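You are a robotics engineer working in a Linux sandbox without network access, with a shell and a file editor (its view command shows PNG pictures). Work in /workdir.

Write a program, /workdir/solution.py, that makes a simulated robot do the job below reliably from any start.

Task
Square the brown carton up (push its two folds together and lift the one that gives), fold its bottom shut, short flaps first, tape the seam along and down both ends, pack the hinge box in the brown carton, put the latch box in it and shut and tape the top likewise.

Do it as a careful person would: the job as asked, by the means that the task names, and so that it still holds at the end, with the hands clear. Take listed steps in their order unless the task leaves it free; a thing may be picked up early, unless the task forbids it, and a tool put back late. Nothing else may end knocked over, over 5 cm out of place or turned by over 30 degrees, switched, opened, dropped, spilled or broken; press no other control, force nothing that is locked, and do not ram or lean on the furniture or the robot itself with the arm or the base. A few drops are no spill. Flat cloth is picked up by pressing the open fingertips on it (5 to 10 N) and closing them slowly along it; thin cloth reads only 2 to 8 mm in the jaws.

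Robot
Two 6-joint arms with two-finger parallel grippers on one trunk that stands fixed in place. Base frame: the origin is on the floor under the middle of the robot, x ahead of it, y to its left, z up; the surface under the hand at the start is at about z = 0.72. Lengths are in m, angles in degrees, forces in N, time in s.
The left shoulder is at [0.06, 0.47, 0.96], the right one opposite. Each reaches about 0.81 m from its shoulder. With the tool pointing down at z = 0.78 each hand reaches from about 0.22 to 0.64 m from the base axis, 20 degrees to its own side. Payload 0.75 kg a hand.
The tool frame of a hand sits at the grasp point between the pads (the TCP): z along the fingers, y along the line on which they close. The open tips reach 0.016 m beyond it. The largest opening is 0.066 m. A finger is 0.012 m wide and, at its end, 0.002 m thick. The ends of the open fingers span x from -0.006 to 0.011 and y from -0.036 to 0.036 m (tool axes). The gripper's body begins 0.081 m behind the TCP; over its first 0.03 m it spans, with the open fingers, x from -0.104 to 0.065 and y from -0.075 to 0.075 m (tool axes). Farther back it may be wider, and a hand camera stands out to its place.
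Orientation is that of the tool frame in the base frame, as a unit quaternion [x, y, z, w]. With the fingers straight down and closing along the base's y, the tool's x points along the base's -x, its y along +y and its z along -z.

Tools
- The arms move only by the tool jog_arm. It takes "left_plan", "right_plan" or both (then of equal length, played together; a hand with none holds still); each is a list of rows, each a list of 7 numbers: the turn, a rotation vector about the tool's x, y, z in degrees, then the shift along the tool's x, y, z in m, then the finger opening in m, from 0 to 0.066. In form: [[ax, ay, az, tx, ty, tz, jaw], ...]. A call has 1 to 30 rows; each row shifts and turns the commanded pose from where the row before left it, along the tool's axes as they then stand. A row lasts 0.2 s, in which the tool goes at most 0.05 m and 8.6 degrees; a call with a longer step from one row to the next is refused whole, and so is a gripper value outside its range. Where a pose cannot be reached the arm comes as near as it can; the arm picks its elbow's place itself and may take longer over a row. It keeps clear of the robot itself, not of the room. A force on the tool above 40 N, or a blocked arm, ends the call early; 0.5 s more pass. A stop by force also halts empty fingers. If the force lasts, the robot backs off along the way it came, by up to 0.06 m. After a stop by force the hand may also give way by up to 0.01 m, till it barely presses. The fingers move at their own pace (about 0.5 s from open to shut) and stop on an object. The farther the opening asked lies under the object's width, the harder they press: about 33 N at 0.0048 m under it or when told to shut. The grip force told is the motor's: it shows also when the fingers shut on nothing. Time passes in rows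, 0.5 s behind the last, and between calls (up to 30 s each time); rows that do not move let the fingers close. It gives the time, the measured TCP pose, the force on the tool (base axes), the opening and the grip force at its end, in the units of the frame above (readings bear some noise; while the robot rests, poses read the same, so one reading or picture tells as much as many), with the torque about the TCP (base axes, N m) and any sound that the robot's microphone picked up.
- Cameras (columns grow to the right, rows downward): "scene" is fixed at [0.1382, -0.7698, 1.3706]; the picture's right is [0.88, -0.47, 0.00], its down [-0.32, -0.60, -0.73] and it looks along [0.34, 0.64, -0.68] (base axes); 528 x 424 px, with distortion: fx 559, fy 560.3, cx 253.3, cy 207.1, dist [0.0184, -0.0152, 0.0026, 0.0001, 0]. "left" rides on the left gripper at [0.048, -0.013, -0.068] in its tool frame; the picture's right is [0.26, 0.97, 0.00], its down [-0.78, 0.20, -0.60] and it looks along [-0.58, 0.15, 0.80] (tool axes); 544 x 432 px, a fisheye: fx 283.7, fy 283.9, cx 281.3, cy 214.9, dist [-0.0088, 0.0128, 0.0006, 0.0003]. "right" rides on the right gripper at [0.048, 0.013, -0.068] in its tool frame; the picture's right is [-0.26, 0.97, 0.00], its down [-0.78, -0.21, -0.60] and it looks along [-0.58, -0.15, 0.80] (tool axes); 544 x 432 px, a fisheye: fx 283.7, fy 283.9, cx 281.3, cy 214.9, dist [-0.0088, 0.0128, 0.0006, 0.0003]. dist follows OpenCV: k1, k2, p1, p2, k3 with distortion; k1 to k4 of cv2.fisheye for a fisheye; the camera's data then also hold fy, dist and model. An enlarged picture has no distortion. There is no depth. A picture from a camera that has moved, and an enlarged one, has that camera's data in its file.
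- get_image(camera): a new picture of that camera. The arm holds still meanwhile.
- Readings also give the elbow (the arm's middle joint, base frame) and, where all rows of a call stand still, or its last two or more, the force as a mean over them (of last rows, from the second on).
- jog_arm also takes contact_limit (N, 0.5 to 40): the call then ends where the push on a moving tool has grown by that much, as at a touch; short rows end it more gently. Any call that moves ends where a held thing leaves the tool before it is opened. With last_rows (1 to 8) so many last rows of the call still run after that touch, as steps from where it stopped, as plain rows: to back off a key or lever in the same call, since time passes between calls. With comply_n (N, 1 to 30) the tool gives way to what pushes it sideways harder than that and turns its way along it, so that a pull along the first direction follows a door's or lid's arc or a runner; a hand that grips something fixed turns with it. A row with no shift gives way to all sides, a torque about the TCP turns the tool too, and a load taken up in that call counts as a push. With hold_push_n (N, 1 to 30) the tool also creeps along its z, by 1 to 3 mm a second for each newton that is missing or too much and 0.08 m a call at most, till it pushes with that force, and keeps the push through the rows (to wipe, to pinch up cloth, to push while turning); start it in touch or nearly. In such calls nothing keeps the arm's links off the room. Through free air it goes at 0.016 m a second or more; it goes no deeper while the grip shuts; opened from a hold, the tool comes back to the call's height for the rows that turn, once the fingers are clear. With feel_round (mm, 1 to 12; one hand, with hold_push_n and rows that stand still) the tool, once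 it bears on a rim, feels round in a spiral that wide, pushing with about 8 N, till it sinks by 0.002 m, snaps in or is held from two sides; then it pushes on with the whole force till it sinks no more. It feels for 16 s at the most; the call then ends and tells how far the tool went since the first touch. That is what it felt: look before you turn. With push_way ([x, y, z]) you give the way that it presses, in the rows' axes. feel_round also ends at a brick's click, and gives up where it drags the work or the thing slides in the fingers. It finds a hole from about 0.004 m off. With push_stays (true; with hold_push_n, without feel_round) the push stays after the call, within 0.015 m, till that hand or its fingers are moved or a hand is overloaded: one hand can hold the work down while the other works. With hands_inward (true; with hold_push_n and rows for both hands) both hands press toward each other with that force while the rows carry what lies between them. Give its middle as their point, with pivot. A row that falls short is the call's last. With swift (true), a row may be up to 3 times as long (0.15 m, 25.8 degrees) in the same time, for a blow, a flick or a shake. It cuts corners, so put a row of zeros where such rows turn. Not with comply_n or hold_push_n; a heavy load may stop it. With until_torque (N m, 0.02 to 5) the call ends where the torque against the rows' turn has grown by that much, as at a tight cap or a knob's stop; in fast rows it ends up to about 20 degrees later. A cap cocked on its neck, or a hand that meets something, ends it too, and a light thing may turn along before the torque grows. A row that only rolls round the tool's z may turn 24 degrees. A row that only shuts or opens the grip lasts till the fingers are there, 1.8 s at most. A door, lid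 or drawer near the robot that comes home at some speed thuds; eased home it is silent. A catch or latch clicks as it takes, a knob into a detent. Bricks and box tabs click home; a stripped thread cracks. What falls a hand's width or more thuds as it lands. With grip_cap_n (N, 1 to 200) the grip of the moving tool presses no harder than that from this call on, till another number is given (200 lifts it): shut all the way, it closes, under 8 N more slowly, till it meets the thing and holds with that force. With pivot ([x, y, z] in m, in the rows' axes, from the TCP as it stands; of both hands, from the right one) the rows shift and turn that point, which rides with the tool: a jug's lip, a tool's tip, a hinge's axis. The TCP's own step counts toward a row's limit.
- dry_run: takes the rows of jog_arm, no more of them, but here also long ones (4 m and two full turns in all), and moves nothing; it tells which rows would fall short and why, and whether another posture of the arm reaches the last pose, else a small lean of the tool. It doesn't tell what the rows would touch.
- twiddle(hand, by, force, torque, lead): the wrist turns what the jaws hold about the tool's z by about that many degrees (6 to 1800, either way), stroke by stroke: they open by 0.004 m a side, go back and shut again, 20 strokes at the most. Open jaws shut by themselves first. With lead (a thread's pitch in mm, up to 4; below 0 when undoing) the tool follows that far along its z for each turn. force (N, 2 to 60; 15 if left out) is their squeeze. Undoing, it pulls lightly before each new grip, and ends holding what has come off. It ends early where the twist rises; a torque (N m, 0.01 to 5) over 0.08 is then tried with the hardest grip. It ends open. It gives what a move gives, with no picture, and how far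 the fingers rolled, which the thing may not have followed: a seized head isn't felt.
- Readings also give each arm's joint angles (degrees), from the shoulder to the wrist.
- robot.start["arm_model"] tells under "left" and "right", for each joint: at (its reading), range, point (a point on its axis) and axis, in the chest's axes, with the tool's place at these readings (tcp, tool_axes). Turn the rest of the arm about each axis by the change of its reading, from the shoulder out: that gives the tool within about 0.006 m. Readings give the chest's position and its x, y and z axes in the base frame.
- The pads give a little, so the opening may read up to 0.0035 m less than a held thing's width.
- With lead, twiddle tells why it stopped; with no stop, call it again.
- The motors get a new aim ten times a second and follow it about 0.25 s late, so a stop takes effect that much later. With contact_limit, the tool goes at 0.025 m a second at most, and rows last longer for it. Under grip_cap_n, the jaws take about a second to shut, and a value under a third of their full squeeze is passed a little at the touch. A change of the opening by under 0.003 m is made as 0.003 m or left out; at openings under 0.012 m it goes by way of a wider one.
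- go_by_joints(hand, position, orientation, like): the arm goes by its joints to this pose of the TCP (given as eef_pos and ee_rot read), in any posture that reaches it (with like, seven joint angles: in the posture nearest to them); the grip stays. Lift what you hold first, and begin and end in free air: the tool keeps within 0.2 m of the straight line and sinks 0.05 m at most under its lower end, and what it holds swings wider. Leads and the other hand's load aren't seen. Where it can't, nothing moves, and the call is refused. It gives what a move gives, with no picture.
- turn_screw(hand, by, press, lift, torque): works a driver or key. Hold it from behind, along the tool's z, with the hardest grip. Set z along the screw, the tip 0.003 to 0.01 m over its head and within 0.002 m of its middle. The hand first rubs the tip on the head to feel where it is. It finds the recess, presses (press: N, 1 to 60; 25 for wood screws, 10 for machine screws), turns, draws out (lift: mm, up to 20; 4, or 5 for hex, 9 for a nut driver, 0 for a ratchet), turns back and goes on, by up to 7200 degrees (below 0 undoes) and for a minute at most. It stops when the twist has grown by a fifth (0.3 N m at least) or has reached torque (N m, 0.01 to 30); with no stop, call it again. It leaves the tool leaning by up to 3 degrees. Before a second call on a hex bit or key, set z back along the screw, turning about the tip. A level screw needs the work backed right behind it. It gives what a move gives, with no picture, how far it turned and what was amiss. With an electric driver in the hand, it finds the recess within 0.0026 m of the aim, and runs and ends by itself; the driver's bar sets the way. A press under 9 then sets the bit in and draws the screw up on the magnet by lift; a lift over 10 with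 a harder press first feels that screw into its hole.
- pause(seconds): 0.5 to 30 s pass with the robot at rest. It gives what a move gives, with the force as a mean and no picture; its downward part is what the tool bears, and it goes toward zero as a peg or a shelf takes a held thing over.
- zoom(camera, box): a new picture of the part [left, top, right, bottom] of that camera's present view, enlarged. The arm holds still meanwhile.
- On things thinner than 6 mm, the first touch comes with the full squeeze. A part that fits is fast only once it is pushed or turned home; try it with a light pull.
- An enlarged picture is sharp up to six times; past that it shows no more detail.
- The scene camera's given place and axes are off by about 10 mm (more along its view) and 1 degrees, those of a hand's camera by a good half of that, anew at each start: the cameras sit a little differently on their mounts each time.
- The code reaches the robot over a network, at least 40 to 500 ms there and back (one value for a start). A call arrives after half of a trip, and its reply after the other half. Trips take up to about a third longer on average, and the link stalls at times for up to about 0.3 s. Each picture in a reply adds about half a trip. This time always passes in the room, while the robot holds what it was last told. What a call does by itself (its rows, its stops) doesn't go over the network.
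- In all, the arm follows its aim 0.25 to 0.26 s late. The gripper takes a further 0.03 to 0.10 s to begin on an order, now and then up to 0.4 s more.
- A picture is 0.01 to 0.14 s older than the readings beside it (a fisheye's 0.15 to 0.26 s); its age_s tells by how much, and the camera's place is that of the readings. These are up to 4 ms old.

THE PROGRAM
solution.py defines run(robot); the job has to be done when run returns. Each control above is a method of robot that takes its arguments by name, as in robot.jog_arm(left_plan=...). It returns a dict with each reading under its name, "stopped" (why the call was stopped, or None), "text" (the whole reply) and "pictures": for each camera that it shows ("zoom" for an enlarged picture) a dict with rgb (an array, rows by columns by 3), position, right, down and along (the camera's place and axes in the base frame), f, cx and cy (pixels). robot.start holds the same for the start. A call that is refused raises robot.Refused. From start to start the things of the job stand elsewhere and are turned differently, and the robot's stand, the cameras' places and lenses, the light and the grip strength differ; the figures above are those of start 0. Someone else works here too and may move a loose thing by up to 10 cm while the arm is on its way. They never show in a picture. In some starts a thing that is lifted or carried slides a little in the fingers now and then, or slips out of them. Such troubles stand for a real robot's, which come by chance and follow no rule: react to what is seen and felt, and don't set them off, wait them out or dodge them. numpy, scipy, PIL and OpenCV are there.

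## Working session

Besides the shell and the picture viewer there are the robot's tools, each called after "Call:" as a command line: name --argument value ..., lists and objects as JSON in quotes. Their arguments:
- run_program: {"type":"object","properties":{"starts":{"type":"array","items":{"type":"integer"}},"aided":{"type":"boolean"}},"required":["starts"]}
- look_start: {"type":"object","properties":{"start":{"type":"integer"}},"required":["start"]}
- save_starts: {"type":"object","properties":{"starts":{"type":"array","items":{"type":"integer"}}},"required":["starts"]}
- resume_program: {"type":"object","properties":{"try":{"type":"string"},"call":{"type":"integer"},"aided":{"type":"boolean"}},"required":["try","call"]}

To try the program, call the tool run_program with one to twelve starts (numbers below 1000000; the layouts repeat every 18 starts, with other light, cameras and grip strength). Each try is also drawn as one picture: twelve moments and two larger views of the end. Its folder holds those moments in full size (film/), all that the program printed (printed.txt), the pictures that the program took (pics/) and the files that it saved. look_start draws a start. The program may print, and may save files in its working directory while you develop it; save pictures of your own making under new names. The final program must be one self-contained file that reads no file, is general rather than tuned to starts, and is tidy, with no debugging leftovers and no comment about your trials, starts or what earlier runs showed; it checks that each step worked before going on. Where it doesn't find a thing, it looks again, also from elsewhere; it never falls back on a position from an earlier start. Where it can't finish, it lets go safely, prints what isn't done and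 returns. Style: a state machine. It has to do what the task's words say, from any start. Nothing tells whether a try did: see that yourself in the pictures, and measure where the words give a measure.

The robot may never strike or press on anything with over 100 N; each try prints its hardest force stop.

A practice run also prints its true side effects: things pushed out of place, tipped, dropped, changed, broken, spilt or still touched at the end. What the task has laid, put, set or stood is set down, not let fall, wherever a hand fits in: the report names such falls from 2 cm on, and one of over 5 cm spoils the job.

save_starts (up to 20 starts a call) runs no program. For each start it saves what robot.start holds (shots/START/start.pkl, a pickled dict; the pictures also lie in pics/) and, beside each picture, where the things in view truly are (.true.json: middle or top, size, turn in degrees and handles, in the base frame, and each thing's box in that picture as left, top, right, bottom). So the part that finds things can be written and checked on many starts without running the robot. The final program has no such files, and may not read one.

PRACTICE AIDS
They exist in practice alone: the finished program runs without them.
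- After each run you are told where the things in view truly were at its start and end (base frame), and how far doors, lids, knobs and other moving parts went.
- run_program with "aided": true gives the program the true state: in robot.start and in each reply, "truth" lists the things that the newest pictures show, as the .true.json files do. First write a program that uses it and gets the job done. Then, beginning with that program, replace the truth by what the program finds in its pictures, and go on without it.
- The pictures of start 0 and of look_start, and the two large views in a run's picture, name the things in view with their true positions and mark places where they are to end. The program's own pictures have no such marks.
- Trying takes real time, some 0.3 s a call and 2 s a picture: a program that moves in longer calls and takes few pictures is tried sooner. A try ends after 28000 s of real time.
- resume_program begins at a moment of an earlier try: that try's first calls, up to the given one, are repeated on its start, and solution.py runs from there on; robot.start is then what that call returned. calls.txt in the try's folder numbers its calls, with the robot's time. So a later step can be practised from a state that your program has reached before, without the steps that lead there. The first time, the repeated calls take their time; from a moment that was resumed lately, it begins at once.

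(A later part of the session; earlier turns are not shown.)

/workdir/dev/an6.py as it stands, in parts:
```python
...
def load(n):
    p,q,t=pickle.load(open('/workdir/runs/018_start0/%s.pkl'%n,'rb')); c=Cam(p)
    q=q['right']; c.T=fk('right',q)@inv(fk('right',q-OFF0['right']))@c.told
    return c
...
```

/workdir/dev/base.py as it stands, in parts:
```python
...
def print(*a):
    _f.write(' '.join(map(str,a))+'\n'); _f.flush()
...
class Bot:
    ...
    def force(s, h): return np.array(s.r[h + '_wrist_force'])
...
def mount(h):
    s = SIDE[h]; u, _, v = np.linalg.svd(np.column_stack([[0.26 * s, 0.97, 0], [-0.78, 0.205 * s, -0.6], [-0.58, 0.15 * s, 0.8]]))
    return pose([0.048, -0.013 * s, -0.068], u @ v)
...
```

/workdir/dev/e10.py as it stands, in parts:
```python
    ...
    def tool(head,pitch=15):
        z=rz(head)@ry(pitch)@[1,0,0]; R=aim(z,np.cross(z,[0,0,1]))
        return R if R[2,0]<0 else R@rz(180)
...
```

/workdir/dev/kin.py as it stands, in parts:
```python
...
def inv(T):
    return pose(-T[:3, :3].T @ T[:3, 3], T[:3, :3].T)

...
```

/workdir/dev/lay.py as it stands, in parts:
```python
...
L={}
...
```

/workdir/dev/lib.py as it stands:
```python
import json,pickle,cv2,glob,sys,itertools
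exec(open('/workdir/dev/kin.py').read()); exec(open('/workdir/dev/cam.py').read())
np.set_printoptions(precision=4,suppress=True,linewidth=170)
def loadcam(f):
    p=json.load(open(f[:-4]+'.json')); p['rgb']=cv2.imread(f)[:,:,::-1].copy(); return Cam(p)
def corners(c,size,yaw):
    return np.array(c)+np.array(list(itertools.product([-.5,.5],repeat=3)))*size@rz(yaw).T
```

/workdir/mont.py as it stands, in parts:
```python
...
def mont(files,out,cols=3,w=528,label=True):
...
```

View /workdir/pics/m.png

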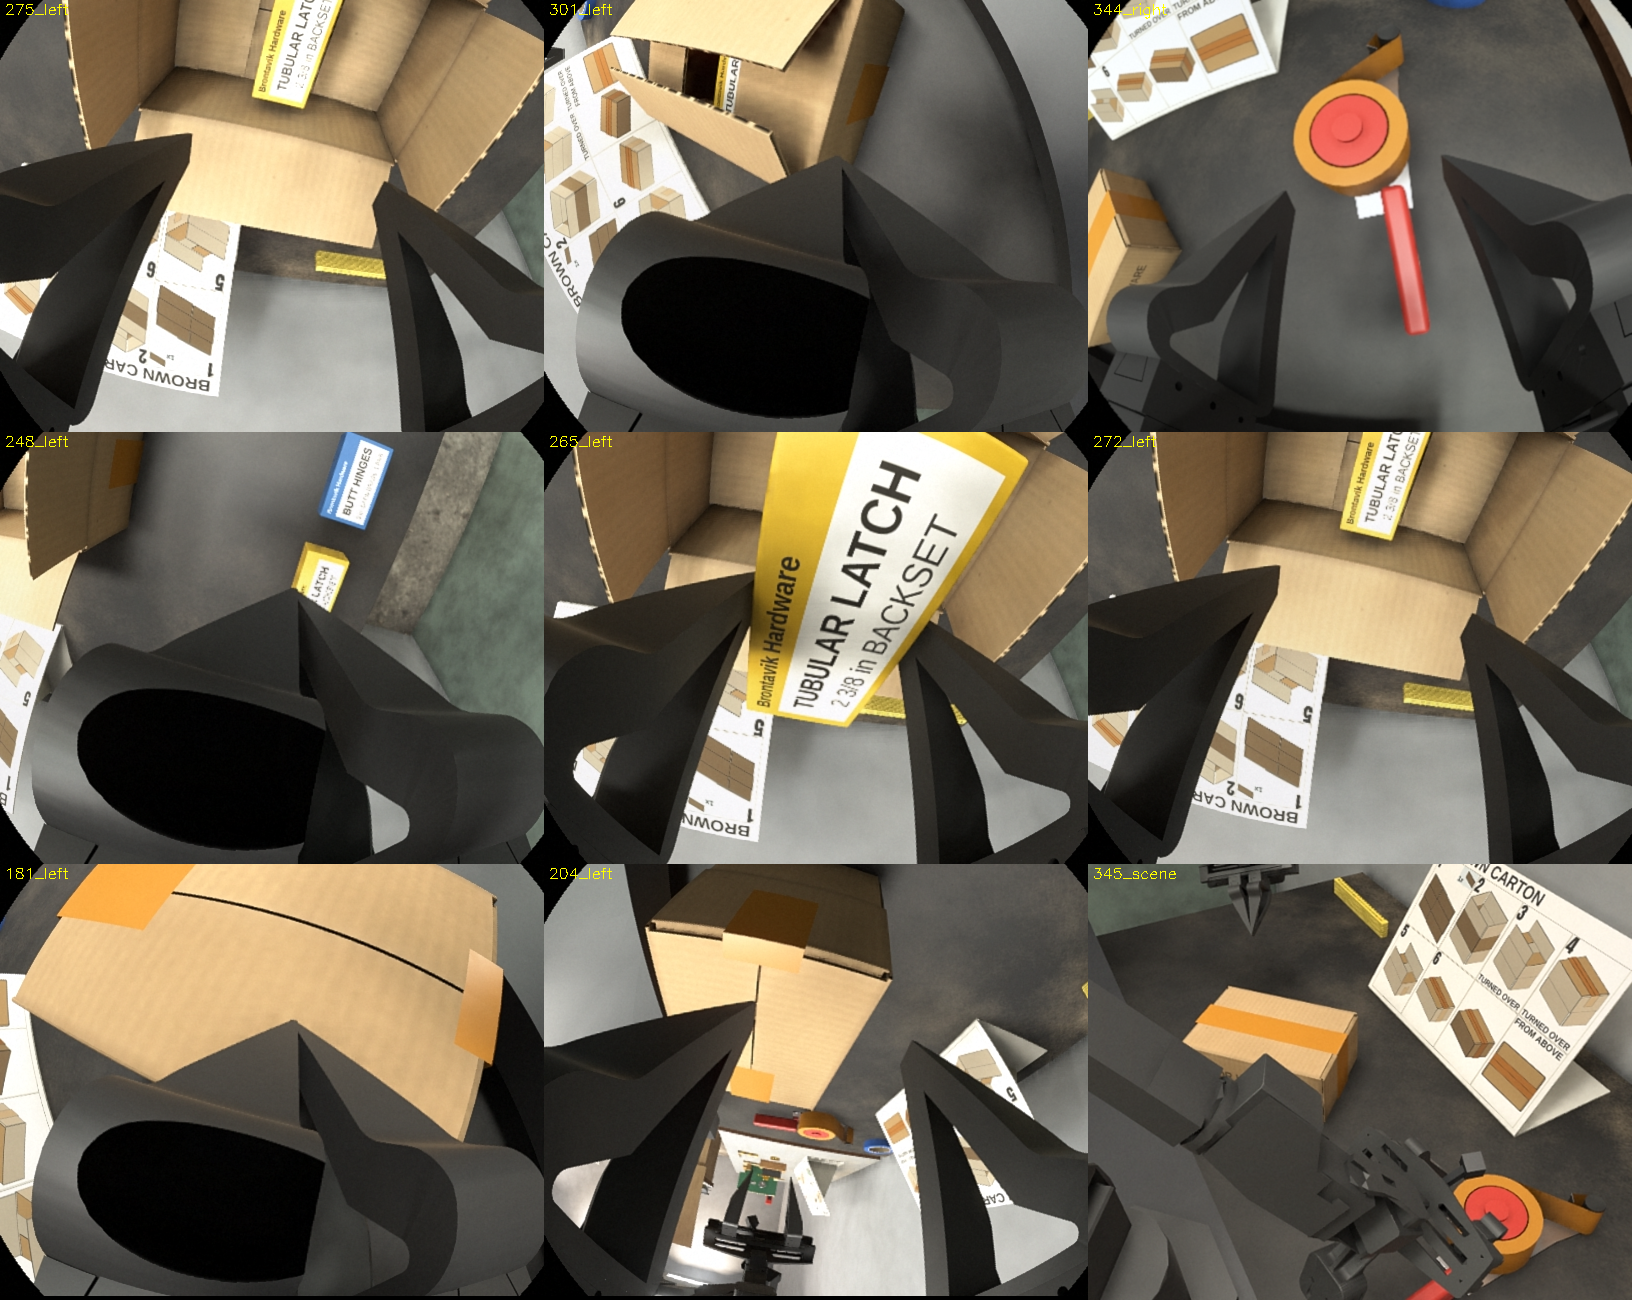

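```bash
mkdir -p /workdir/fin && cd /workdir/fin && cat > m1_geom.py <<'E'
"""Sets up a flat carton, shuts and tapes its bottom, packs two boxes in it, and shuts and tapes its top.

Lengths are in metres, angles in degrees and forces in newtons. A pose is a 4 x 4 matrix in the base frame.
"""
import math
from dataclasses import dataclass

import cv2
import numpy as np
from scipy.ndimage import map_coordinates
from scipy.spatial.transform import Rotation


class StepFailed(Exception):
    """A step did not do what it should; it may be tried again."""


# ---------------------------------------------------------------- geometry

TABLE = 0.72
UP = np.array([0.0, 0.0, 1.0])


def unit(v):
    v = np.asarray(v, float)
    return v / np.maximum(np.linalg.norm(v, axis=-1, keepdims=True), 1e-12)


def sin(angle):
    return math.sin(math.radians(angle))


def cos(angle):
    return math.cos(math.radians(angle))


def wrap(angle, period=360.0):
    return (angle + period / 2) % period - period / 2


def rx(angle):
    c, s = cos(angle), sin(angle)
    return np.array([[1, 0, 0], [0, c, -s], [0, s, c]])


def ry(angle):
    c, s = cos(angle), sin(angle)
    return np.array([[c, 0, s], [0, 1, 0], [-s, 0, c]])


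def rz(angle):
    c, s = cos(angle), sin(angle)
    return np.array([[c, -s, 0], [s, c, 0], [0, 0, 1]])


def turned(vector):
    return Rotation.from_rotvec(vector, degrees=True).as_matrix()


def turn_of(axes):
    return Rotation.from_matrix(axes).as_rotvec(degrees=True)


def pose(point=(0, 0, 0), axes=np.eye(3)):
    result = np.eye(4)
    result[:3, :3], result[:3, 3] = axes, point
    return result


def on_table(place):
    """The frame of a place (x, y, heading) on the table."""
    return pose([place[0], place[1], TABLE], rz(place[2]))


def inverse(frame):
    return pose(-frame[:3, :3].T @ frame[:3, 3], frame[:3, :3].T)


def apply(frame, points):
    return np.asarray(points, float) @ frame[:3, :3].T + frame[:3, 3]


def shifted(frame, by):
    return pose(frame[:3, 3] + by, frame[:3, :3])


def raised(frame, by):
    return shifted(frame, UP * by)


def backed(frame, by):
    """A hand's pose drawn back along its fingers."""
    return frame @ pose([0, 0, -by])


def blend(a, b, share):
    return pose(a[:3, 3] + (b[:3, 3] - a[:3, 3]) * share,
                a[:3, :3] @ turned(turn_of(a[:3, :3].T @ b[:3, :3]) * share))


def apart(a, b):
    """The distance and the angle between two poses."""
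    cosine = (np.trace(a[:3, :3].T @ b[:3, :3]) - 1) / 2
    return np.array([np.linalg.norm(b[:3, 3] - a[:3, 3]), math.degrees(math.acos(min(1, max(-1, cosine))))])


def near(place, other, distance, angle):
    return math.dist(place[:2], other[:2]) < distance and abs(wrap(place[2] - other[2])) < angle


def pointing(z, y):
    """Hand axes with the fingers along z, closing as nearly along y as can be."""
    z = unit(z)
    x = unit(np.cross(y, z))
    return np.column_stack([x, np.cross(z, x), z])


# ---------------------------------------------------------------- kinematics

SIDE = {'left': 1, 'right': -1}
LIMITS = np.array([[-175, 175], [-104, 70], [2, 178], [-175, 175], [-105, 126], [-175, 175]], float)
UPPER_ARM, FOREARM, HAND, CRANK = 0.30594, 0.3, 0.1997, 11.31
FLANGE = ry(90)
DOWN = pointing([0, 0, -1], [0, 1, 0])
TIP = (0.0025, 0, 0.016)
OPEN, SHUT = 0.066, 0.0


def at(point, axes, spot=TIP):
    """The pose with these axes that brings a spot of the hand, by default the fingertips, to the point."""
    return pose(np.asarray(point, float) - axes @ spot, axes)


def shoulder(hand):
    return np.array([0.06, 0.47 * SIDE[hand], 0.96])


def chain(hand, q):
    """The frames after each of the six joints, and that of the tool."""
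    s = SIDE[hand]
    frames = [pose(shoulder(hand), rz(-s * q[0]))]
    for point, axes in (([0, 0, 0], ry(q[1])), ([0.06, 0, 0.3], ry(q[2] - 90)), ([0.2, 0, 0], rx(-s * q[3])),
                        ([0.1, 0, 0], ry(q[4])), ([0.1047, 0, 0], rx(-s * q[5])), ([HAND - 0.1047, 0, 0], FLANGE)):
        frames.append(frames[-1] @ pose(point, axes))
    return frames


def forward(hand, q):
    return chain(hand, q)[-1]


def stretch(hand, target):
    """From the shoulder to the wrist."""
    return target[:3, 3] - HAND * target[:3, 2] - shoulder(hand)


def joints(hand, target, like=None):
    """Joint angles for a tool pose, elbow up, with the wrist bent forward or as near as can be to other angles."""
    s, wrist = SIDE[hand], stretch(hand, target)
    d = np.linalg.norm(wrist)
    if d > UPPER_ARM + FOREARM - 1e-4:
        raise StepFailed(f'a pose lies out of reach of the {hand} hand')
    heading = math.degrees(math.atan2(wrist[1], wrist[0]))
    at_shoulder = math.degrees(math.acos((UPPER_ARM ** 2 + d * d - FOREARM ** 2) / (2 * UPPER_ARM * d)))
    at_elbow = math.degrees(math.acos((UPPER_ARM ** 2 + FOREARM ** 2 - d * d) / (2 * UPPER_ARM * FOREARM)))
    lift = math.degrees(math.atan2(math.hypot(*wrist[:2]), wrist[2])) - at_shoulder - CRANK
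    elbow = 180 - at_elbow + CRANK
    m = (rz(heading) @ ry(lift + elbow - 90)).T @ target[:3, :3] @ FLANGE.T
    twist, bend, roll = np.degrees([math.atan2(m[1, 0], -m[2, 0]), math.acos(min(1, max(-1, m[0, 0]))),
                                    math.atan2(m[0, 1], m[0, 2])])
    q = np.array([-s * heading, lift, elbow, -s * twist, bend, -s * roll])
    if like is None:
        return q
    postures = [like + wrap(v - like) for v in (q, q * [1, 1, 1, 1, -1, 1] + [0, 0, 0, 180, 0, 180])]
    return min(postures, key=lambda v: np.abs(v - like).sum())


E
cat > m2_arms.py <<'E'
# ---------------------------------------------------------------- the arms

FRICTION = np.array([0.155, 0.45, 0.29, 0.125, 0.25, 0.19])  # degrees by which each joint trails its command
FRICTION_UNDER_LOAD = np.array([0, 0.075, 0.027, 0.125, 0, 0])  # more of that for each N m of weight
SAG = np.array([0, 0.08, -0.03, 0.2, 0.16, 0])  # degrees for each N m of the arm's own weight
SOFTNESS = np.array([0.23, 0.42, 0.18, 0.7, 0.3, 3.0])  # degrees for each N m from outside
NO_FORCE = np.zeros(3)


class Arm:
    """What is known of one arm. Its joint angles and poses are true ones: readings with the offsets added."""

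    def __init__(self, hand, reply):
        self.hand = hand
        self.offset = np.zeros(6)
        self.update(reply)
        self.jaw = min(self.gap, OPEN)
        self.contact = TIP
        self.weight = (NO_FORCE, TIP)
        self.take_stock()

    def update(self, reply):
        read = pose(reply[f'{self.hand}_eef_pos'], Rotation.from_quat(reply[f'{self.hand}_ee_rot']).as_matrix())
        self.reading = joints(self.hand, read, np.delete(reply[f'{self.hand}_joint angles'], 2))
        self.gap = max(float(reply[f'{self.hand}_finger_gap']), 0.0)

    def take_stock(self):
        """Starts afresh from where the arm stands, as the robot does after a stop."""
        self.goal, self.command = self.q, forward(self.hand, self.reading)
        self.drag, self.push = np.zeros(6), NO_FORCE

    def set_offset(self, offset):
        self.goal = self.goal + offset - self.offset
        self.offset = offset

    @property
    def q(self):
        return self.reading + self.offset

    @property
    def pose(self):
        return forward(self.hand, self.q)

    @property
    def aim(self):
        return forward(self.hand, self.goal)

    def command_for(self, q, push):
        """The command that brings the soft, rubbing joints to q, with the hand pushing as asked."""
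        frames, s = chain(self.hand, q), SIDE[self.hand]
        points = np.array([frame[:3, 3] for frame in frames[:6]])
        axes = np.array([frame[:3, k] * sign for frame, k, sign in zip(frames, (2, 1, 1, 0, 1, 0), (-s, 1, 1, -s, 1, -s))])

        def torque(force, point):
            return (np.cross(point - points, force) * axes).sum(1)

        own = (torque(-10 * UP, apply(frames[-1], [0, 0, -0.1])) * [0, 1, 1, 1, 1, 0]
               + torque(-UP, points[4]) * [0, 8, 5, 0, 0, 0] + torque(-UP, points[2]) * [0, 7, 0, 0, 0, 0])
        outer = sum(torque(force, apply(frames[-1], spot)) for force, spot in ((push, self.contact), self.weight))
        lead = self.drag * (FRICTION + np.abs(own) * FRICTION_UNDER_LOAD) - own * SAG + outer * SOFTNESS
        return forward(self.hand, q - self.offset + lead)

    def row(self, q, push):
        """The row of a plan that leads on to q."""
        self.drag = np.clip(self.drag + (q - self.goal) / 0.25, -1, 1)
        target = self.command_for(q, push)
        target = blend(self.command, target, 1 / max(1, *(apart(self.command, target) / [0.049, 8.5])))
        change = inverse(self.command) @ target
        self.goal, self.command, self.push = q, target, push
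        return [*map(float, turn_of(change[:3, :3])), *map(float, change[:3, 3]), float(self.jaw)]

    def between(self, start, end, share, like):
        """Joint angles on the way to a pose (in a straight line) or to other joint angles (by the joints)."""
        if end.ndim == 1:
            return start + (end - start) * share
        return joints(self.hand, blend(forward(self.hand, start), end, share), like)


class Arms:
    """Moves the two arms along paths, and takes pictures with their cameras."""

    def __init__(self, robot):
        self.robot = robot
        self.arm = {hand: Arm(hand, robot.start) for hand in SIDE}
        self.mount = {hand: inverse(self[hand].pose) @ told_pose(robot.start['pictures'][hand]) for hand in SIDE}
        self.heard = ''

    def __getitem__(self, hand):
        return self.arm[hand]

    def call(self, control, **arguments):
        try:
            reply = getattr(self.robot, control)(**arguments)
        except self.robot.Refused as refusal:
            raise StepFailed(f'the robot refused: {refusal}') from refusal
        if 'left_eef_pos' in reply:
            for arm in self.arm.values():
                arm.update(reply)
        self.heard += ' '.join(line for line in reply['text'].split('\n') if line.startswith('heard'))
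        return reply

    def plan(self, paths, step, turn):
        """Joint angles, row by row, that take the hands through their paths in step with each other."""
        rows = {hand: [self[hand].goal] for hand in paths}
        for i in range(max(map(len, paths.values()))):
            legs = {hand: (rows[hand][-1], path[min(i, len(path) - 1)]) for hand, path in paths.items()}
            count = 1
            for hand, leg in legs.items():
                way = [forward(hand, self[hand].between(*leg, share, leg[0])) for share in np.linspace(0, 1, 7)]
                count = max(count, *(math.ceil(max(6 * apart(a, b) / [step, turn]) - 1e-6) for a, b in zip(way, way[1:])))
            for hand, leg in legs.items():
                for j in range(1, count + 1):
                    rows[hand].append(self[hand].between(*leg, j / count, rows[hand][-1]))
        for hand, angles in rows.items():
            readings = np.array(angles) - self[hand].offset
            if (readings < LIMITS[:, 0]).any() or (readings > LIMITS[:, 1]).any():
                raise StepFailed(f'a path leads beyond a joint limit of the {hand} arm')
        return {hand: angles[1:] for hand, angles in rows.items()}

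    def move(self, paths=None, jaw=None, push=None, step=0.03, turn=7.0, hold=0, free=False):
        """Moves the hands through their paths: lists of poses or of joint angles.

        The push of a hand grows evenly to the given force. free says that the path ends in free air, so that the
        place where the arm comes to rest tells what the command has to make up for.
        """
        paths, jaw, push = dict(paths or {}), jaw or {}, push or {}
        for hand in (*jaw, *push):
            paths.setdefault(hand, [self[hand].goal])
        rows = self.plan(paths, step, turn)
        moving = len(next(iter(rows.values())))
        pushes = {hand: (self[hand].push, np.asarray(push.get(hand, self[hand].push), float)) for hand in rows}
        for hand, opening in jaw.items():
            self[hand].jaw = opening
        for first in range(0, moving + hold, 30):
            plans = {}
            for hand, angles in rows.items():
                before, after = pushes[hand]
                indices = [min(i, moving - 1) for i in range(first, min(first + 30, moving + hold))]
                plans[f'{hand}_plan'] = [self[hand].row(angles[i], before + (after - before) * (i + 1) / moving)
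                                         for i in indices]
            reply = self.call('jog_arm', **plans)
            if reply['stopped']:
                for hand in rows:
                    self[hand].take_stock()
                raise StepFailed(f'the arm was stopped: {reply["stopped"]}')
        if free:
            for arm in map(self.arm.get, rows):
                arm.command = blend(arm.command, arm.command_for(arm.q, arm.push), 0.6)

    def swing(self, paths, **how):
        """Moves the hands through free air by their joints."""
        self.move({hand: [end if end.ndim == 1 else joints(hand, end) for end in path] for hand, path in paths.items()},
                  **{'step': 0.04, 'turn': 8.0, 'free': True, **how})

    def settle(self, *hands):
        """Makes up for what the hands, in free air, lack of their aim."""
        goals = {hand: [self[hand].goal] for hand in hands}
        for arm in map(self.arm.get, hands):
            arm.goal, arm.command = arm.q, arm.command_for(arm.q, arm.push)
        self.move(goals, hold=1)

    def pause(self, seconds):
        self.call('pause', seconds=seconds)

    def picture(self, hand):
        picture = self.call('get_image', camera=hand)['pictures'][hand]
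        arm = self[hand]
        return View(hand, picture, arm.reading, arm.pose, self.mount[hand], arm.gap)


E
cd /workdir; python3 - <<'E'
import pickle,sys,numpy as np
sys.path.insert(0,'fin')
exec(open('fin/m1_geom.py').read())
np.set_printoptions(precision=4,suppress=True,linewidth=170)
for s in (0,1,2,5,12):
    d=pickle.load(open(f'shots/{s}/start.pkl','rb'))
    for h in SIDE:
        p=d['pictures'][h]; T=pose(d[h+'_eef_pos'],Rotation.from_quat(d[h+'_ee_rot']).as_matrix())
        C=inverse(T)@pose(p['position'],np.column_stack([p['right'],p['down'],p['along']]))
        print(s,h,C[:3,3],C[:3,0],C[:3,2],joints(h,T)-np.delete(d[h+'_joint angles'],2))
E
cd dev; python3 - <<'E'
from lay import L
print({(n,tuple(t['size'])) for d in L.values() for n,t in d.items() if 'size' in t and ('box' in n or n=='brown carton' or 'gun' in n)})
print([d['brown carton left wall']['now'] for d in L.values() if 'brown carton left wall' in d])
print({n for d in L.values() for n in d if 'carton' not in n}); print(L[1]['red tape gun'])
E
```

```text
0 left [ 0.0484 -0.0132 -0.0682] [ 0.2546  0.9671 -0.0029] [-0.5766  0.1543  0.8023] [ 0.0014 -0.1238  0.2658  0.0057 -0.1691  0.1013]
0 right [ 0.0467  0.0118 -0.0663] [-0.2572  0.9664 -0.0018] [-0.5782 -0.1524  0.8015] [ 0.0094 -0.034   0.0276  0.0672  0.0511 -0.007 ]
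1 left [ 0.0468 -0.0129 -0.0682] [ 0.2572  0.9663 -0.0003] [-0.5751  0.1534  0.8035] [ 0.0795 -0.1483  0.2536 -0.0989 -0.0868  0.0591]
1 right [ 0.0478  0.0135 -0.0669] [-0.2551  0.9669 -0.0001] [-0.5769 -0.1522  0.8025] [ 0.0267 -0.1045  0.1518  0.0373 -0.1021  0.0374]
2 left [ 0.0482 -0.0128 -0.068 ] [ 0.2557  0.9667 -0.0003] [-0.577   0.1528  0.8023] [ 0.0582 -0.0761  0.18   -0.0207 -0.1313  0.0586]
2 right [ 0.0471  0.0124 -0.0667] [-0.2558  0.9667  0.0025] [-0.5763 -0.1546  0.8025] [-0.0325 -0.1831  0.2952  0.075  -0.2396 -0.0425]
5 left [ 0.0481 -0.0132 -0.0679] [ 0.2554  0.9669 -0.0003] [-0.5765  0.1527  0.8027] [ 0.0369 -0.1901  0.2507 -0.1241 -0.1436  0.0272]
5 right [ 0.0473  0.0122 -0.0669] [-0.2561  0.9666  0.0002] [-0.578  -0.1534  0.8014] [-0.0459 -0.0997  0.1117  0.0254 -0.0396  0.0679]
12 left [ 0.0466 -0.0127 -0.068 ] [ 0.2563  0.9665 -0.0007] [-0.5748  0.153   0.8039] [ 0.035  -0.1676  0.1815 -0.0572 -0.0429  0.1175]
12 right [ 0.0477  0.0134 -0.0666] [-0.255  0.967 -0.001] [-0.5762 -0.1511  0.8032] [ 0.045  -0.1025  0.077   0.0038  0.038   0.1301]
{('latch box', (0.115, 0.045, 0.034)), ('brown carton', (0.22, 0.091, 0.004)), ('hinge box', (0.09, 0.048, 0.028)), ('red tape gun', (0.307, 0.125, 0.058))}
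[2.0, 2.0, 2.0, 2.0, 2.0, 2.0, 2.0, 2.0, 2.0, 2.0, 2.0, 2.0, 2.0, 2.0, 2.0, 2.0, 2.0, 2.0]
{'leaflet', 'latch box', 'folding rule', 'hinge box', 'red tape gun'}
{'name': 'red tape gun', 'centre': [0.385, -0.468, 0.749], 'size': [0.307, 0.125, 0.058], 'yaw': 16.0, 'tilt': 0, 'foot_top_z': [0.72, 0.778], 'handles': [[0.3, -0.51, 0.749]], 'box': [-43, 59, 7, 180]}
```

```bash
cd /workdir/fin && cat > m3_view.py <<'E'
# ---------------------------------------------------------------- pictures

def told_pose(picture):
    u, _, v = np.linalg.svd(np.column_stack([picture['right'], picture['down'], picture['along']]))
    return pose(picture['position'], u @ v)


def pierced(origin, rays, solids):
    """How far along each ray it enters the nearest solid (infinity if none). A solid is six planes: n.p <= d."""
    rate = np.einsum('rk,spk->rsp', rays, solids[..., :3]) + 1e-12
    crossing = (solids[..., 3] - solids[..., :3] @ origin) / rate
    enter = np.where(rate < 0, crossing, 0).max(-1)
    leave = np.where(rate > 0, crossing, np.inf).min(-1)
    return np.where(enter < leave, enter, np.inf).min(-1)


def fingers(gap, margin=0.004):
    """The two fingers as solids in the tool frame."""
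    return np.array([[[0, 0, 1, 0.016 + margin], [0, 0, -1, 0.09], [1, 0, 0.2, 0.014 + margin],
                      [-1, 0, 0.24, 0.01 + margin], [0, -s, 0, -gap / 2 + margin], [0, s, 0.5, gap / 2 + 0.011 + margin]]
                     for s in (1, -1)])


class View:
    """A picture of a hand's fisheye camera, with the joint readings at which it was taken."""

    def __init__(self, hand, picture, reading, tool, mount, gap):
        self.hand, self.reading, self.tool, self.mount, self.gap = hand, reading, tool, mount, gap
        self.rgb = np.asarray(picture['rgb'])
        self.focal = np.array([picture['f'], picture['fy']])
        self.centre = np.array([picture['cx'], picture['cy']])
        self.bend = np.array(picture['dist'], float)
        self.layers = {}

    @property
    def pose(self):
        return self.tool @ self.mount

    def widening(self, angle):
        k, square = self.bend, angle * angle
        return 1 + square * (k[0] + square * (k[1] + square * (k[2] + square * k[3])))

    def pixels(self, points, camera=None):
        local = apply(inverse(self.pose if camera is None else camera), points)
        across = np.maximum(np.hypot(local[..., 0], local[..., 1]), 1e-9)
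        angle = np.arctan2(across, local[..., 2])
        return local[..., :2] * (angle * self.widening(angle) / across)[..., None] * self.focal + self.centre

    def on_level(self, pixel, z):
        """Where the ray of a pixel meets a level plane."""
        plane = (np.asarray(pixel, float) - self.centre) / self.focal
        angle = np.linalg.norm(plane) / self.widening(np.linalg.norm(plane))
        ray = self.pose[:3, :3] @ [*unit(plane) * math.sin(angle), math.cos(angle)]
        return self.pose[:3, 3] + ray * (z - self.pose[2, 3]) / min(ray[2], -1e-3)

    def shows(self, points):
        """Which points lie in the picture and are not behind the fingers."""
        pixels = self.pixels(points)
        inside = ((pixels > 4) & (pixels < np.array(self.rgb.shape[1::-1]) - 5)).all(-1)
        inside &= np.linalg.norm(pixels - self.centre, axis=-1) < 1.02 * self.focal[0]
        rays = apply(inverse(self.tool), points) - self.mount[:3, 3]
        return inside & (pierced(self.mount[:3, 3], rays, fingers(self.gap)) > 1)
E
cat > lib.py <<'E'
import pickle,sys,glob,json,time
for _m in sorted(glob.glob('/workdir/fin/m[0-9]_*.py')): exec(compile(open(_m).read(),_m,'exec'))
np.set_printoptions(precision=4,suppress=True,linewidth=170)
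sys.path.insert(0,'/workdir'); from mont import mont
class Fake:
    class Refused(Exception): pass
    def __init__(s,n): s.start=pickle.load(open(f'/workdir/shots/{n}/start.pkl','rb'))
def startview(n,h):
    a=Arms(Fake(n)); return View(h,a.robot.start['pictures'][h],a[h].reading,a[h].pose,a.mount[h],a[h].gap)
E
python3 - <<'E'
from lib import *
ims=[]
for n in (1,12,5):
  for h in SIDE:
    v=startview(n,h); im=v.rgb[:,:,::-1].copy()
    G=np.stack(np.meshgrid(np.arange(0,544,6),np.arange(0,432,6)),-1).reshape(-1,2)
    pl=(G-v.centre)/v.focal; a=np.linalg.norm(pl,axis=1); P=apply(v.pose,np.c_[unit(pl)*np.sin(a)[:,None],np.cos(a)]*0.3)
    for u in G[~v.shows(P)]: cv2.circle(im,tuple(map(int,u)),1,(0,255,0),-1)
    ims.append(im)
mont(ims,'/workdir/pics/m.png',3,500)
E
```

```text
(no output)
```

View /workdir/pics/m.png

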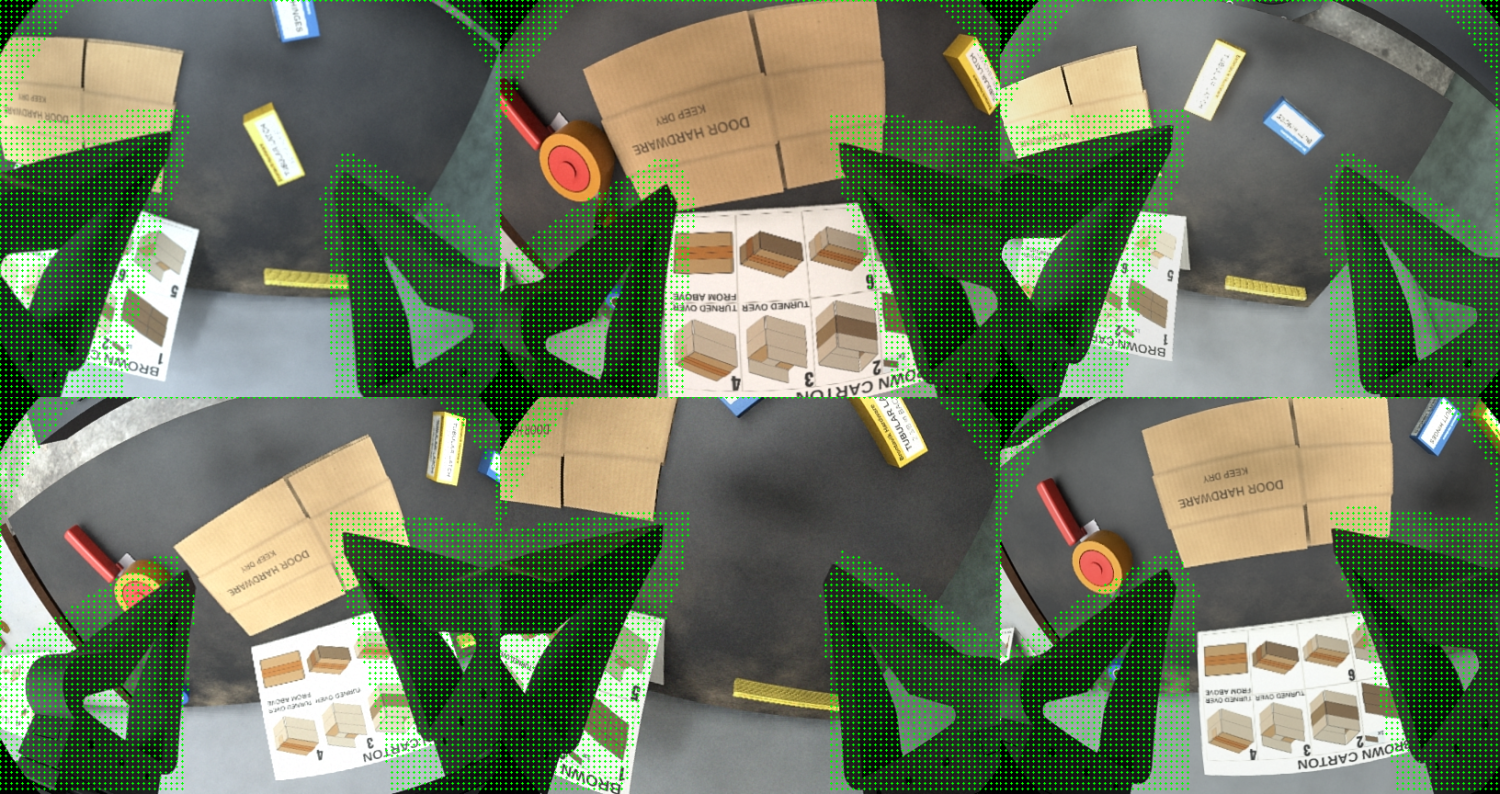

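```bash
cd /workdir/fin && cat > m4_shape.py <<'E'
# ---------------------------------------------------------------- shapes of the things
# A shape is a list of blocks, each a pose and three half sizes.

CARD = 0.0035
LONG, SHORT = 0.11, 0.075  # half the inner length and width of the carton
LONG_HINGE, SHORT_HINGE = 0.0455, 0.042  # from the middle of a wall to the hinges of its flaps
FLAP = 0.076
FLAT, SQUARE = 2.0, 90.0  # the angle between two walls
UPRIGHT, FOLDED = (0, 0, 0, 0), (90, 90, 90, 90)


def carton(frame, shear, upper=UPRIGHT, lower=UPRIGHT):
    """x runs along the seam, z through the tube. The flaps, at +x, -x, +y and -y, turn inward from 0."""
    across = np.array([-cos(shear), sin(shear), 0])
    length = np.array([1.0, 0, 0])
    walls = ((length * LONG, across, SHORT, SHORT_HINGE), (-length * LONG, -across, SHORT, SHORT_HINGE),
             (across * SHORT, -length, LONG, LONG_HINGE), (-across * SHORT, length, LONG, LONG_HINGE))
    blocks = []
    for (middle, along, half, hinge), *angles in zip(walls, upper, lower):
        inward = np.cross(UP, along)
        wall = frame @ pose(middle - inward * CARD / 2, np.column_stack([along, inward, UP]))
        blocks.append((wall, (half, CARD / 2, hinge)))
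        for end, angle in zip((1, -1), angles):
            flap = wall @ pose([0, 0, end * hinge], rx(-end * angle)) @ pose([0, 0, end * FLAP / 2])
            blocks.append((flap, (half - 0.003, CARD / 2, FLAP / 2)))
    return blocks


def lying(values):
    """The carton on a long wall: x, y, heading, shear."""
    return carton(on_table(values) @ pose([0, 0, CARD + SHORT * sin(values[3])], rx(90)), values[3])


def flat(values):
    return lying([*values[:3], FLAT])


def solids_of(blocks):
    result = np.empty((len(blocks), 6, 4))
    for planes, (frame, half) in zip(result, blocks):
        planes[:, :3] = np.vstack([frame[:3, :3].T, -frame[:3, :3].T])
        planes[:, 3] = planes[:, :3] @ frame[:3, 3] + np.tile(half, 2)
    return result


@dataclass
class Outline:
    """Points on the edges of a shape that stand against the background, each fixed to one of its blocks."""
    block: np.ndarray
    local: np.ndarray
    outward: np.ndarray

    def __getitem__(self, chosen):
        return Outline(self.block[chosen], self.local[chosen], self.outward[chosen])

    def points(self, blocks):
        frames = np.array([frame for frame, _ in blocks])[self.block]
        return np.einsum('nij,nj->ni', frames[:, :3, :3], self.local) + frames[:, :3, 3]


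def outline(blocks, eye, spacing=0.007):
    owner, local, outward = [], [], []
    for index, (frame, half) in enumerate(blocks):
        seen_from = apply(inverse(frame), eye)
        for k in range(3):
            count, i, j = int(2 * half[k] / spacing), (k + 1) % 3, (k + 2) % 3
            for a, b in ((1, 1), (1, -1), (-1, 1), (-1, -1)):
                if count and (a * seen_from[i] > half[i]) != (b * seen_from[j] > half[j]):
                    points = np.zeros((count, 3))
                    points[:, i], points[:, j] = a * half[i], b * half[j]
                    points[:, k] = ((np.arange(count) + 0.5) / count * 2 - 1) * half[k]
                    normal = np.zeros(3)
                    normal[i], normal[j] = points[0, j] - seen_from[j], seen_from[i] - points[0, i]
                    normal = frame[:3, :3] @ unit(normal) * np.sign(normal @ points[0])
                    owner += [index] * count
                    local.append(points)
                    outward += [normal] * count
    edges = Outline(np.array(owner), np.vstack(local), np.array(outward))
    solids = solids_of(blocks)
    for margin in (0.007, 0.0003):
        edges = edges[np.isinf(pierced(eye, edges.points(blocks) + edges.outward * margin - eye, solids))]
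    return edges


E
cat > geo.py <<'E'
from lib import *
def boxpts(lo,hi):
    g=np.stack(np.meshgrid(*[np.linspace(a,b,max(2,int((b-a)/0.03)+2)) for a,b in zip(lo,hi)],indexing='ij'),-1).reshape(-1,3)
    return g[(np.isclose(g,lo)|np.isclose(g,hi)).any(1)]
def handpts(jaw,skip=0.0):
    P=[]
    for d in np.arange(skip,0.098,0.012):
        w=0.002+0.33*d; x0,x1=-0.006-0.22*d,0.011+0.18*d
        for s in (1,-1):
            for x in (x0,x1):
                for y in (jaw/2,jaw/2+w): P.append([x,s*y,0.016-d])
    body=np.vstack([boxpts([-0.03,-0.075,-0.111],[0.02,0.075,-0.081]),boxpts([-0.104,-0.021,-0.13],[-0.03,0.021,-0.084]),boxpts([0.03,-0.03,-0.09],[0.065,0.03,-0.06]),boxpts([-0.035,-0.03,-0.22],[0.03,0.03,-0.111])])
    return np.vstack([P,body])
HP=handpts(0.066)
def armpts(h,q):
    F=chain(h,q); e,w=F[2][:3,3],F[4][:3,3]
    return e+(w-e)*np.linspace(0,1,11)[:,None]
def sdbox(P,T,half):
    d=np.abs(apply(inverse(T),P))-half
    return (np.linalg.norm(np.maximum(d,0),axis=1)+np.minimum(d.max(1),0)).min()
PLATE=(pose([-0.1,0,0.775]),np.array([0.268,0.62,0.055]))
E
cat > views.py <<'E'
from geo import *
M0={h:startview(5,h).mount for h in SIDE}; V={h:startview(5,h) for h in SIDE}
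REST={h:joints(h,at([0.36,0.40*s,0.98],DOWN)) for h,s in SIDE.items()}
def clear(h,q):
    P=apply(forward(h,q),HP); A=armpts(h,q)
    return P[:,2].min()>0.86 and (P[:,0]-0.3*(P[:,2]-0.72)).max()<0.50 and P[:,0].min()>0.10 and min(sdbox(P,*PLATE),sdbox(A,*PLATE)-0.035)>0.05 and P[:,2].max()<1.36 and (P[:,1]*SIDE[h]).min()>-0.20
def path(h,a,b): return all(clear(h,a+(b-a)*t) for t in np.linspace(0,1,9)[1:-1])
def cam(h,q,x): return forward(h,q+x[:6])@M0[h]@pose(x[6:9]*1e-3,turned(x[9:12]))
def delta(A,B): return np.r_[(B[:3,3]-A[:3,3])*1e3,turn_of(B[:3,:3]@A[:3,:3].T)]
def info(h,q,place):
    v=V[h]; v.tool=forward(h,q); v.mount=M0[h]; B=flat(place); o=outline(B,v.pose[:3,3],0.014); P=o.points(B); ok=v.shows(P)
    if ok.mean()<0.6: return None
    P=P[ok]; u=v.pixels(P); n=unit(v.pixels(P+o.outward[ok]*1e-3)-u); T=v.pose
    J=np.array([((v.pixels(P,pose(T[:3,3]+e[:3]*1e-3,turned(e[3:])@T[:3,:3]))-u)*n).sum(1)/0.01 for e in np.eye(6)*0.01]).T
    S=np.linalg.inv(J.T@J/0.7**2+1e-6*np.eye(6))+np.diag([.5,.5,.5,.12,.12,.12])**2
    G=np.zeros((6,27)); k=0 if h=='left' else 12
    for i in range(12): G[:,k+i]=delta(T,cam(h,q,np.eye(12)[i]*0.01))/0.01
    for i,e in enumerate(np.diag([1e-5,1e-5,0.01])): G[:,24+i]=delta(T,on_table(place)@inverse(on_table(np.array(place)+e))@T)/0.01
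    return G.T@np.linalg.inv(S)@G
PRIOR=np.diag(1/np.r_[[2,2,2,3,3,3,4,4,4,.5,.5,.5]*2,100,100,30]**2)
def work():
    W=[]
    for h,s in SIDE.items():
        for p,R in (([0.41,0.17*s-0.03,0.725],pointing([0,-0.8*s,-1],[0,s,-0.8])),([0.35,0.03+0.11*s,0.85],rz(90)@ry(s*35)@rz(90-90*s)@DOWN),([0.35,0.03+0.11*s,0.85],rz(90)@ry(s*35)@rz(90)@DOWN),([0.42,0.3*s,0.73],DOWN),([0.35,-0.05,0.85],DOWN)):
            q=joints(h,at(p,R)); G=np.zeros((3,27)); k=0 if h=='left' else 12
            for i in range(6): G[:,k+i]=(apply(forward(h,q+np.eye(6)[i]*0.01),TIP)-apply(forward(h,q),TIP))*1e5
            W.append(G)
    return np.vstack(W)
W=work()
def cost(H): return np.trace(W@np.linalg.solve(H,W.T))/10
def cands(h,places,n,rng,need):
    out=[]
    while len(out)<n:
        q=np.round(rng.uniform([-5,-50,40,-110,20,-150],[85,45,150,110,118,150])/5)*5
        C=forward(h,q)@M0[h]; c=np.mean(places,0); d=apply(inverse(C),[c[0],c[1],0.72]); r=np.linalg.norm(d)
        if d[2]/r<0.8 or d[1]/r>0.05 or r>0.6 or (C[2,3]-0.72)/r<0.5 or not clear(h,q): continue
        I=[info(h,q,p) for p in places]
        if sum(i is not None for i in I)<need: continue
        out.append((q,[np.zeros((27,27)) if i is None else i for i in I]))
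    return out
def choose(C,n,m):
    sel={h:list(range(n)) for h in SIDE}
    for it in range(3):
        for k in range(n):
            for h in SIDE:
                H=[PRIOR+sum(C[g][i][1][p] for g in SIDE for j,i in enumerate(sel[g]) if (g,j)!=(h,k)) for p in range(m)]
                sel[h][k]=int(np.argmin([sum(cost(H[p]+c[1][p]) for p in range(m)) for c in C[h]]))
    print('rms mm',[round(cost(PRIOR+sum(C[g][i][1][p] for g in SIDE for i in sel[g]))**.5,2) for p in range(m)])
    import itertools
    for h in SIDE:
        Q=[REST[h]]+[C[h][i][0] for i in sel[h]]; D=np.array([[np.abs(a-b).max()+1000*(not path(h,a,b)) for a in Q] for b in Q])
        best=min(itertools.permutations(range(1,n+1)),key=lambda p:sum(D[a,b] for a,b in zip((0,)+p,p+(0,))))
        print(h,sum(D[a,b] for a,b in zip((0,)+best,best+(0,))),[tuple(int(v) for v in Q[i]) for i in best])
        for i in best: c=forward(h,Q[i])@M0[h]; print('   ',c[:3,3],c[:3,2],[int(x.any()) for x in C[h][sel[h][i-1]][1]])
if __name__=='__main__':
    rng=np.random.default_rng(1); print(REST)
    if sys.argv[1]=='cal':
        P=[(0.41,-0.03,90)]; choose({h:cands(h,P,500,rng,1) for h in SIDE},8,1)
    else:
        P=[(0.32,-0.21,90),(0.48,-0.30,108),(0.45,-0.08,111),(0.29,-0.13,99),(0.36,-0.06,68),(0.43,-0.28,64)]; choose({h:cands(h,P,200,rng,6) for h in SIDE},4,6)
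E
(timeout 550 python3 views.py cal > /tmp/cal.txt 2>&1 &) ; timeout 550 python3 views.py sur; sleep 5; cat /tmp/cal.txt
```

```text
Traceback (most recent call last):
  File "/workdir/fin/views.py", line 29, in <module>
    W=work()
  File "/workdir/fin/views.py", line 25, in work
    q=joints(h,at(p,R)); G=np.zeros((3,27)); k=0 if h=='left' else 12
  File "/workdir/fin/m1_geom.py", line 162, in joints
    raise StepFailed(f'a pose lies out of reach of the {hand} hand')
lib.StepFailed: a pose lies out of reach of the left handTraceback (most recent call last):
  File "/workdir/fin/views.py", line 29, in <module>
    W=work()
  File "/workdir/fin/views.py", line 25, in work
    q=joints(h,at(p,R)); G=np.zeros((3,27)); k=0 if h=='left' else 12
  File "/workdir/fin/m1_geom.py", line 162, in joints
    raise StepFailed(f'a pose lies out of reach of the {hand} hand')
lib.StepFailed: a pose lies out of reach of the left hand
```

```bash
cd /workdir/fin && sed -i 's/(\[0.35,-0.05,0.85\],DOWN)/([0.35,0.0 if s>0 else -0.15,0.85],rx(-20*s)@DOWN)/' views.py && export OMP_NUM_THREADS=1 OPENBLAS_NUM_THREADS=1 && (timeout 550 python3 views.py cal > /tmp/cal.txt 2>&1 &) ; export OMP_NUM_THREADS=1 OPENBLAS_NUM_THREADS=1; time timeout 550 python3 views.py sur; sleep 5; cat /tmp/cal.txt
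```

```text
{'left': array([ 13.0292,  -7.8066, 111.2349,   0.    ,  76.5717,  13.0292]), 'right': array([ 13.0292,  -7.8066, 111.2349,   0.    ,  76.5717,  13.0292])}
rms mm [np.float64(1.34), np.float64(1.37), np.float64(1.33), np.float64(1.32), np.float64(1.35), np.float64(1.51)]
left 493.0291948079437 [(80, 30, 60, -45, 80, -135), (25, 35, 70, 40, 75, -150), (40, -30, 140, 70, 40, -25), (35, 40, 75, 65, 65, 30)]
    [ 0.273  -0.0501  1.1317] [ 0.2006  0.1936 -0.9603] [1, 1, 1, 1, 1, 1]
    [0.5354 0.1944 0.9666] [-0.6479 -0.6808 -0.3417] [1, 1, 1, 1, 1, 1]
    [0.1657 0.2349 1.0767] [ 0.6711 -0.6914 -0.2676] [1, 1, 1, 1, 1, 1]
    [0.4092 0.0586 0.9921] [ 0.1409 -0.4889 -0.8609] [1, 1, 1, 1, 1, 1]
right 575.0 [(-5, 20, 115, 65, 65, 85), (-5, -40, 145, 40, 65, -90), (65, 40, 45, -30, 115, -115), (55, -25, 145, -65, 40, -115)]
    [ 0.4813 -0.38    0.9603] [-0.393   0.4846 -0.7815] [1, 1, 1, 1, 1, 1]
    [ 0.217  -0.4391  1.0169] [ 0.5005  0.8276 -0.2542] [1, 1, 1, 1, 1, 1]
    [ 0.364  -0.0633  1.09  ] [-0.3033 -0.2507 -0.9193] [1, 1, 1, 1, 1, 1]
    [ 0.2987 -0.2885  1.0624] [ 0.2846 -0.1012 -0.9533] [1, 1, 1, 1, 1, 1]
{'left': array([ 13.0292,  -7.8066, 111.2349,   0.    ,  76.5717,  13.0292]), 'right': array([ 13.0292,  -7.8066, 111.2349,   0.    ,  76.5717,  13.0292])}
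rms mm [np.float64(0.77)]
left 739.9999999999999 [(40, 5, 135, 105, 30, -105), (45, 40, 60, 0, 85, -40), (60, 0, 135, -55, 30, -70), (35, 45, 45, 50, 105, 85), (5, 25, 110, 80, 65, 110), (5, 25, 110, 80, 65, 110), (50, -40, 135, 45, 35, 80), (75, 15, 100, -25, 25, 100)]
    [0.2621 0.2002 0.9165] [ 0.5901 -0.8017 -0.0945] [1]
    [0.4124 0.147  0.9718] [ 0.1514 -0.5101 -0.8467] [1]
    [0.3094 0.2337 0.9641] [-0.0251 -0.3439 -0.9387] [1]
    [0.4183 0.0593 1.084 ] [-0.3631  0.015  -0.9316] [1]
    [0.5147 0.3171 0.9517] [-0.4921 -0.7331 -0.4695] [1]
    [0.5147 0.3171 0.9517] [-0.4921 -0.7331 -0.4695] [1]
    [0.1618 0.215  1.177 ] [ 0.4095 -0.3859 -0.8267] [1]
    [ 0.1653 -0.0215  1.006 ] [ 0.8197 -0.2392 -0.5205] [1]
right 724.9999999999999 [(55, -5, 145, 95, 20, -85), (5, 20, 105, 50, 95, -100), (25, -50, 145, 20, 35, -90), (80, 30, 100, -85, 65, -125), (75, 45, 55, -40, 100, -20), (65, -10, 125, 25, 25, 95), (15, 30, 85, 55, 80, 115), (-5, 20, 115, 65, 65, 85)]
    [ 0.1632 -0.2102  0.9169] [ 0.525   0.8087 -0.2653] [1]
    [ 0.3748 -0.3724  0.9581] [-0.1368  0.9899 -0.0377] [1]
    [ 0.2481 -0.3988  1.067 ] [ 0.3851  0.905  -0.1806] [1]
    [0.2634 0.0116 0.9783] [ 0.6997 -0.4164 -0.5806] [1]
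    [ 0.2596 -0.0427  1.0006] [ 0.5964  0.1673 -0.7851] [1]
    [ 0.1697 -0.0946  1.0689] [ 0.38    0.1315 -0.9156] [1]
    [ 0.5157 -0.2192  1.0031] [-0.6758  0.2721 -0.685 ] [1]
    [ 0.4813 -0.38    0.9603] [-0.393   0.4846 -0.7815] [1]
real	0m38.865s
user	0m38.744s
sys	0m0.078s
```

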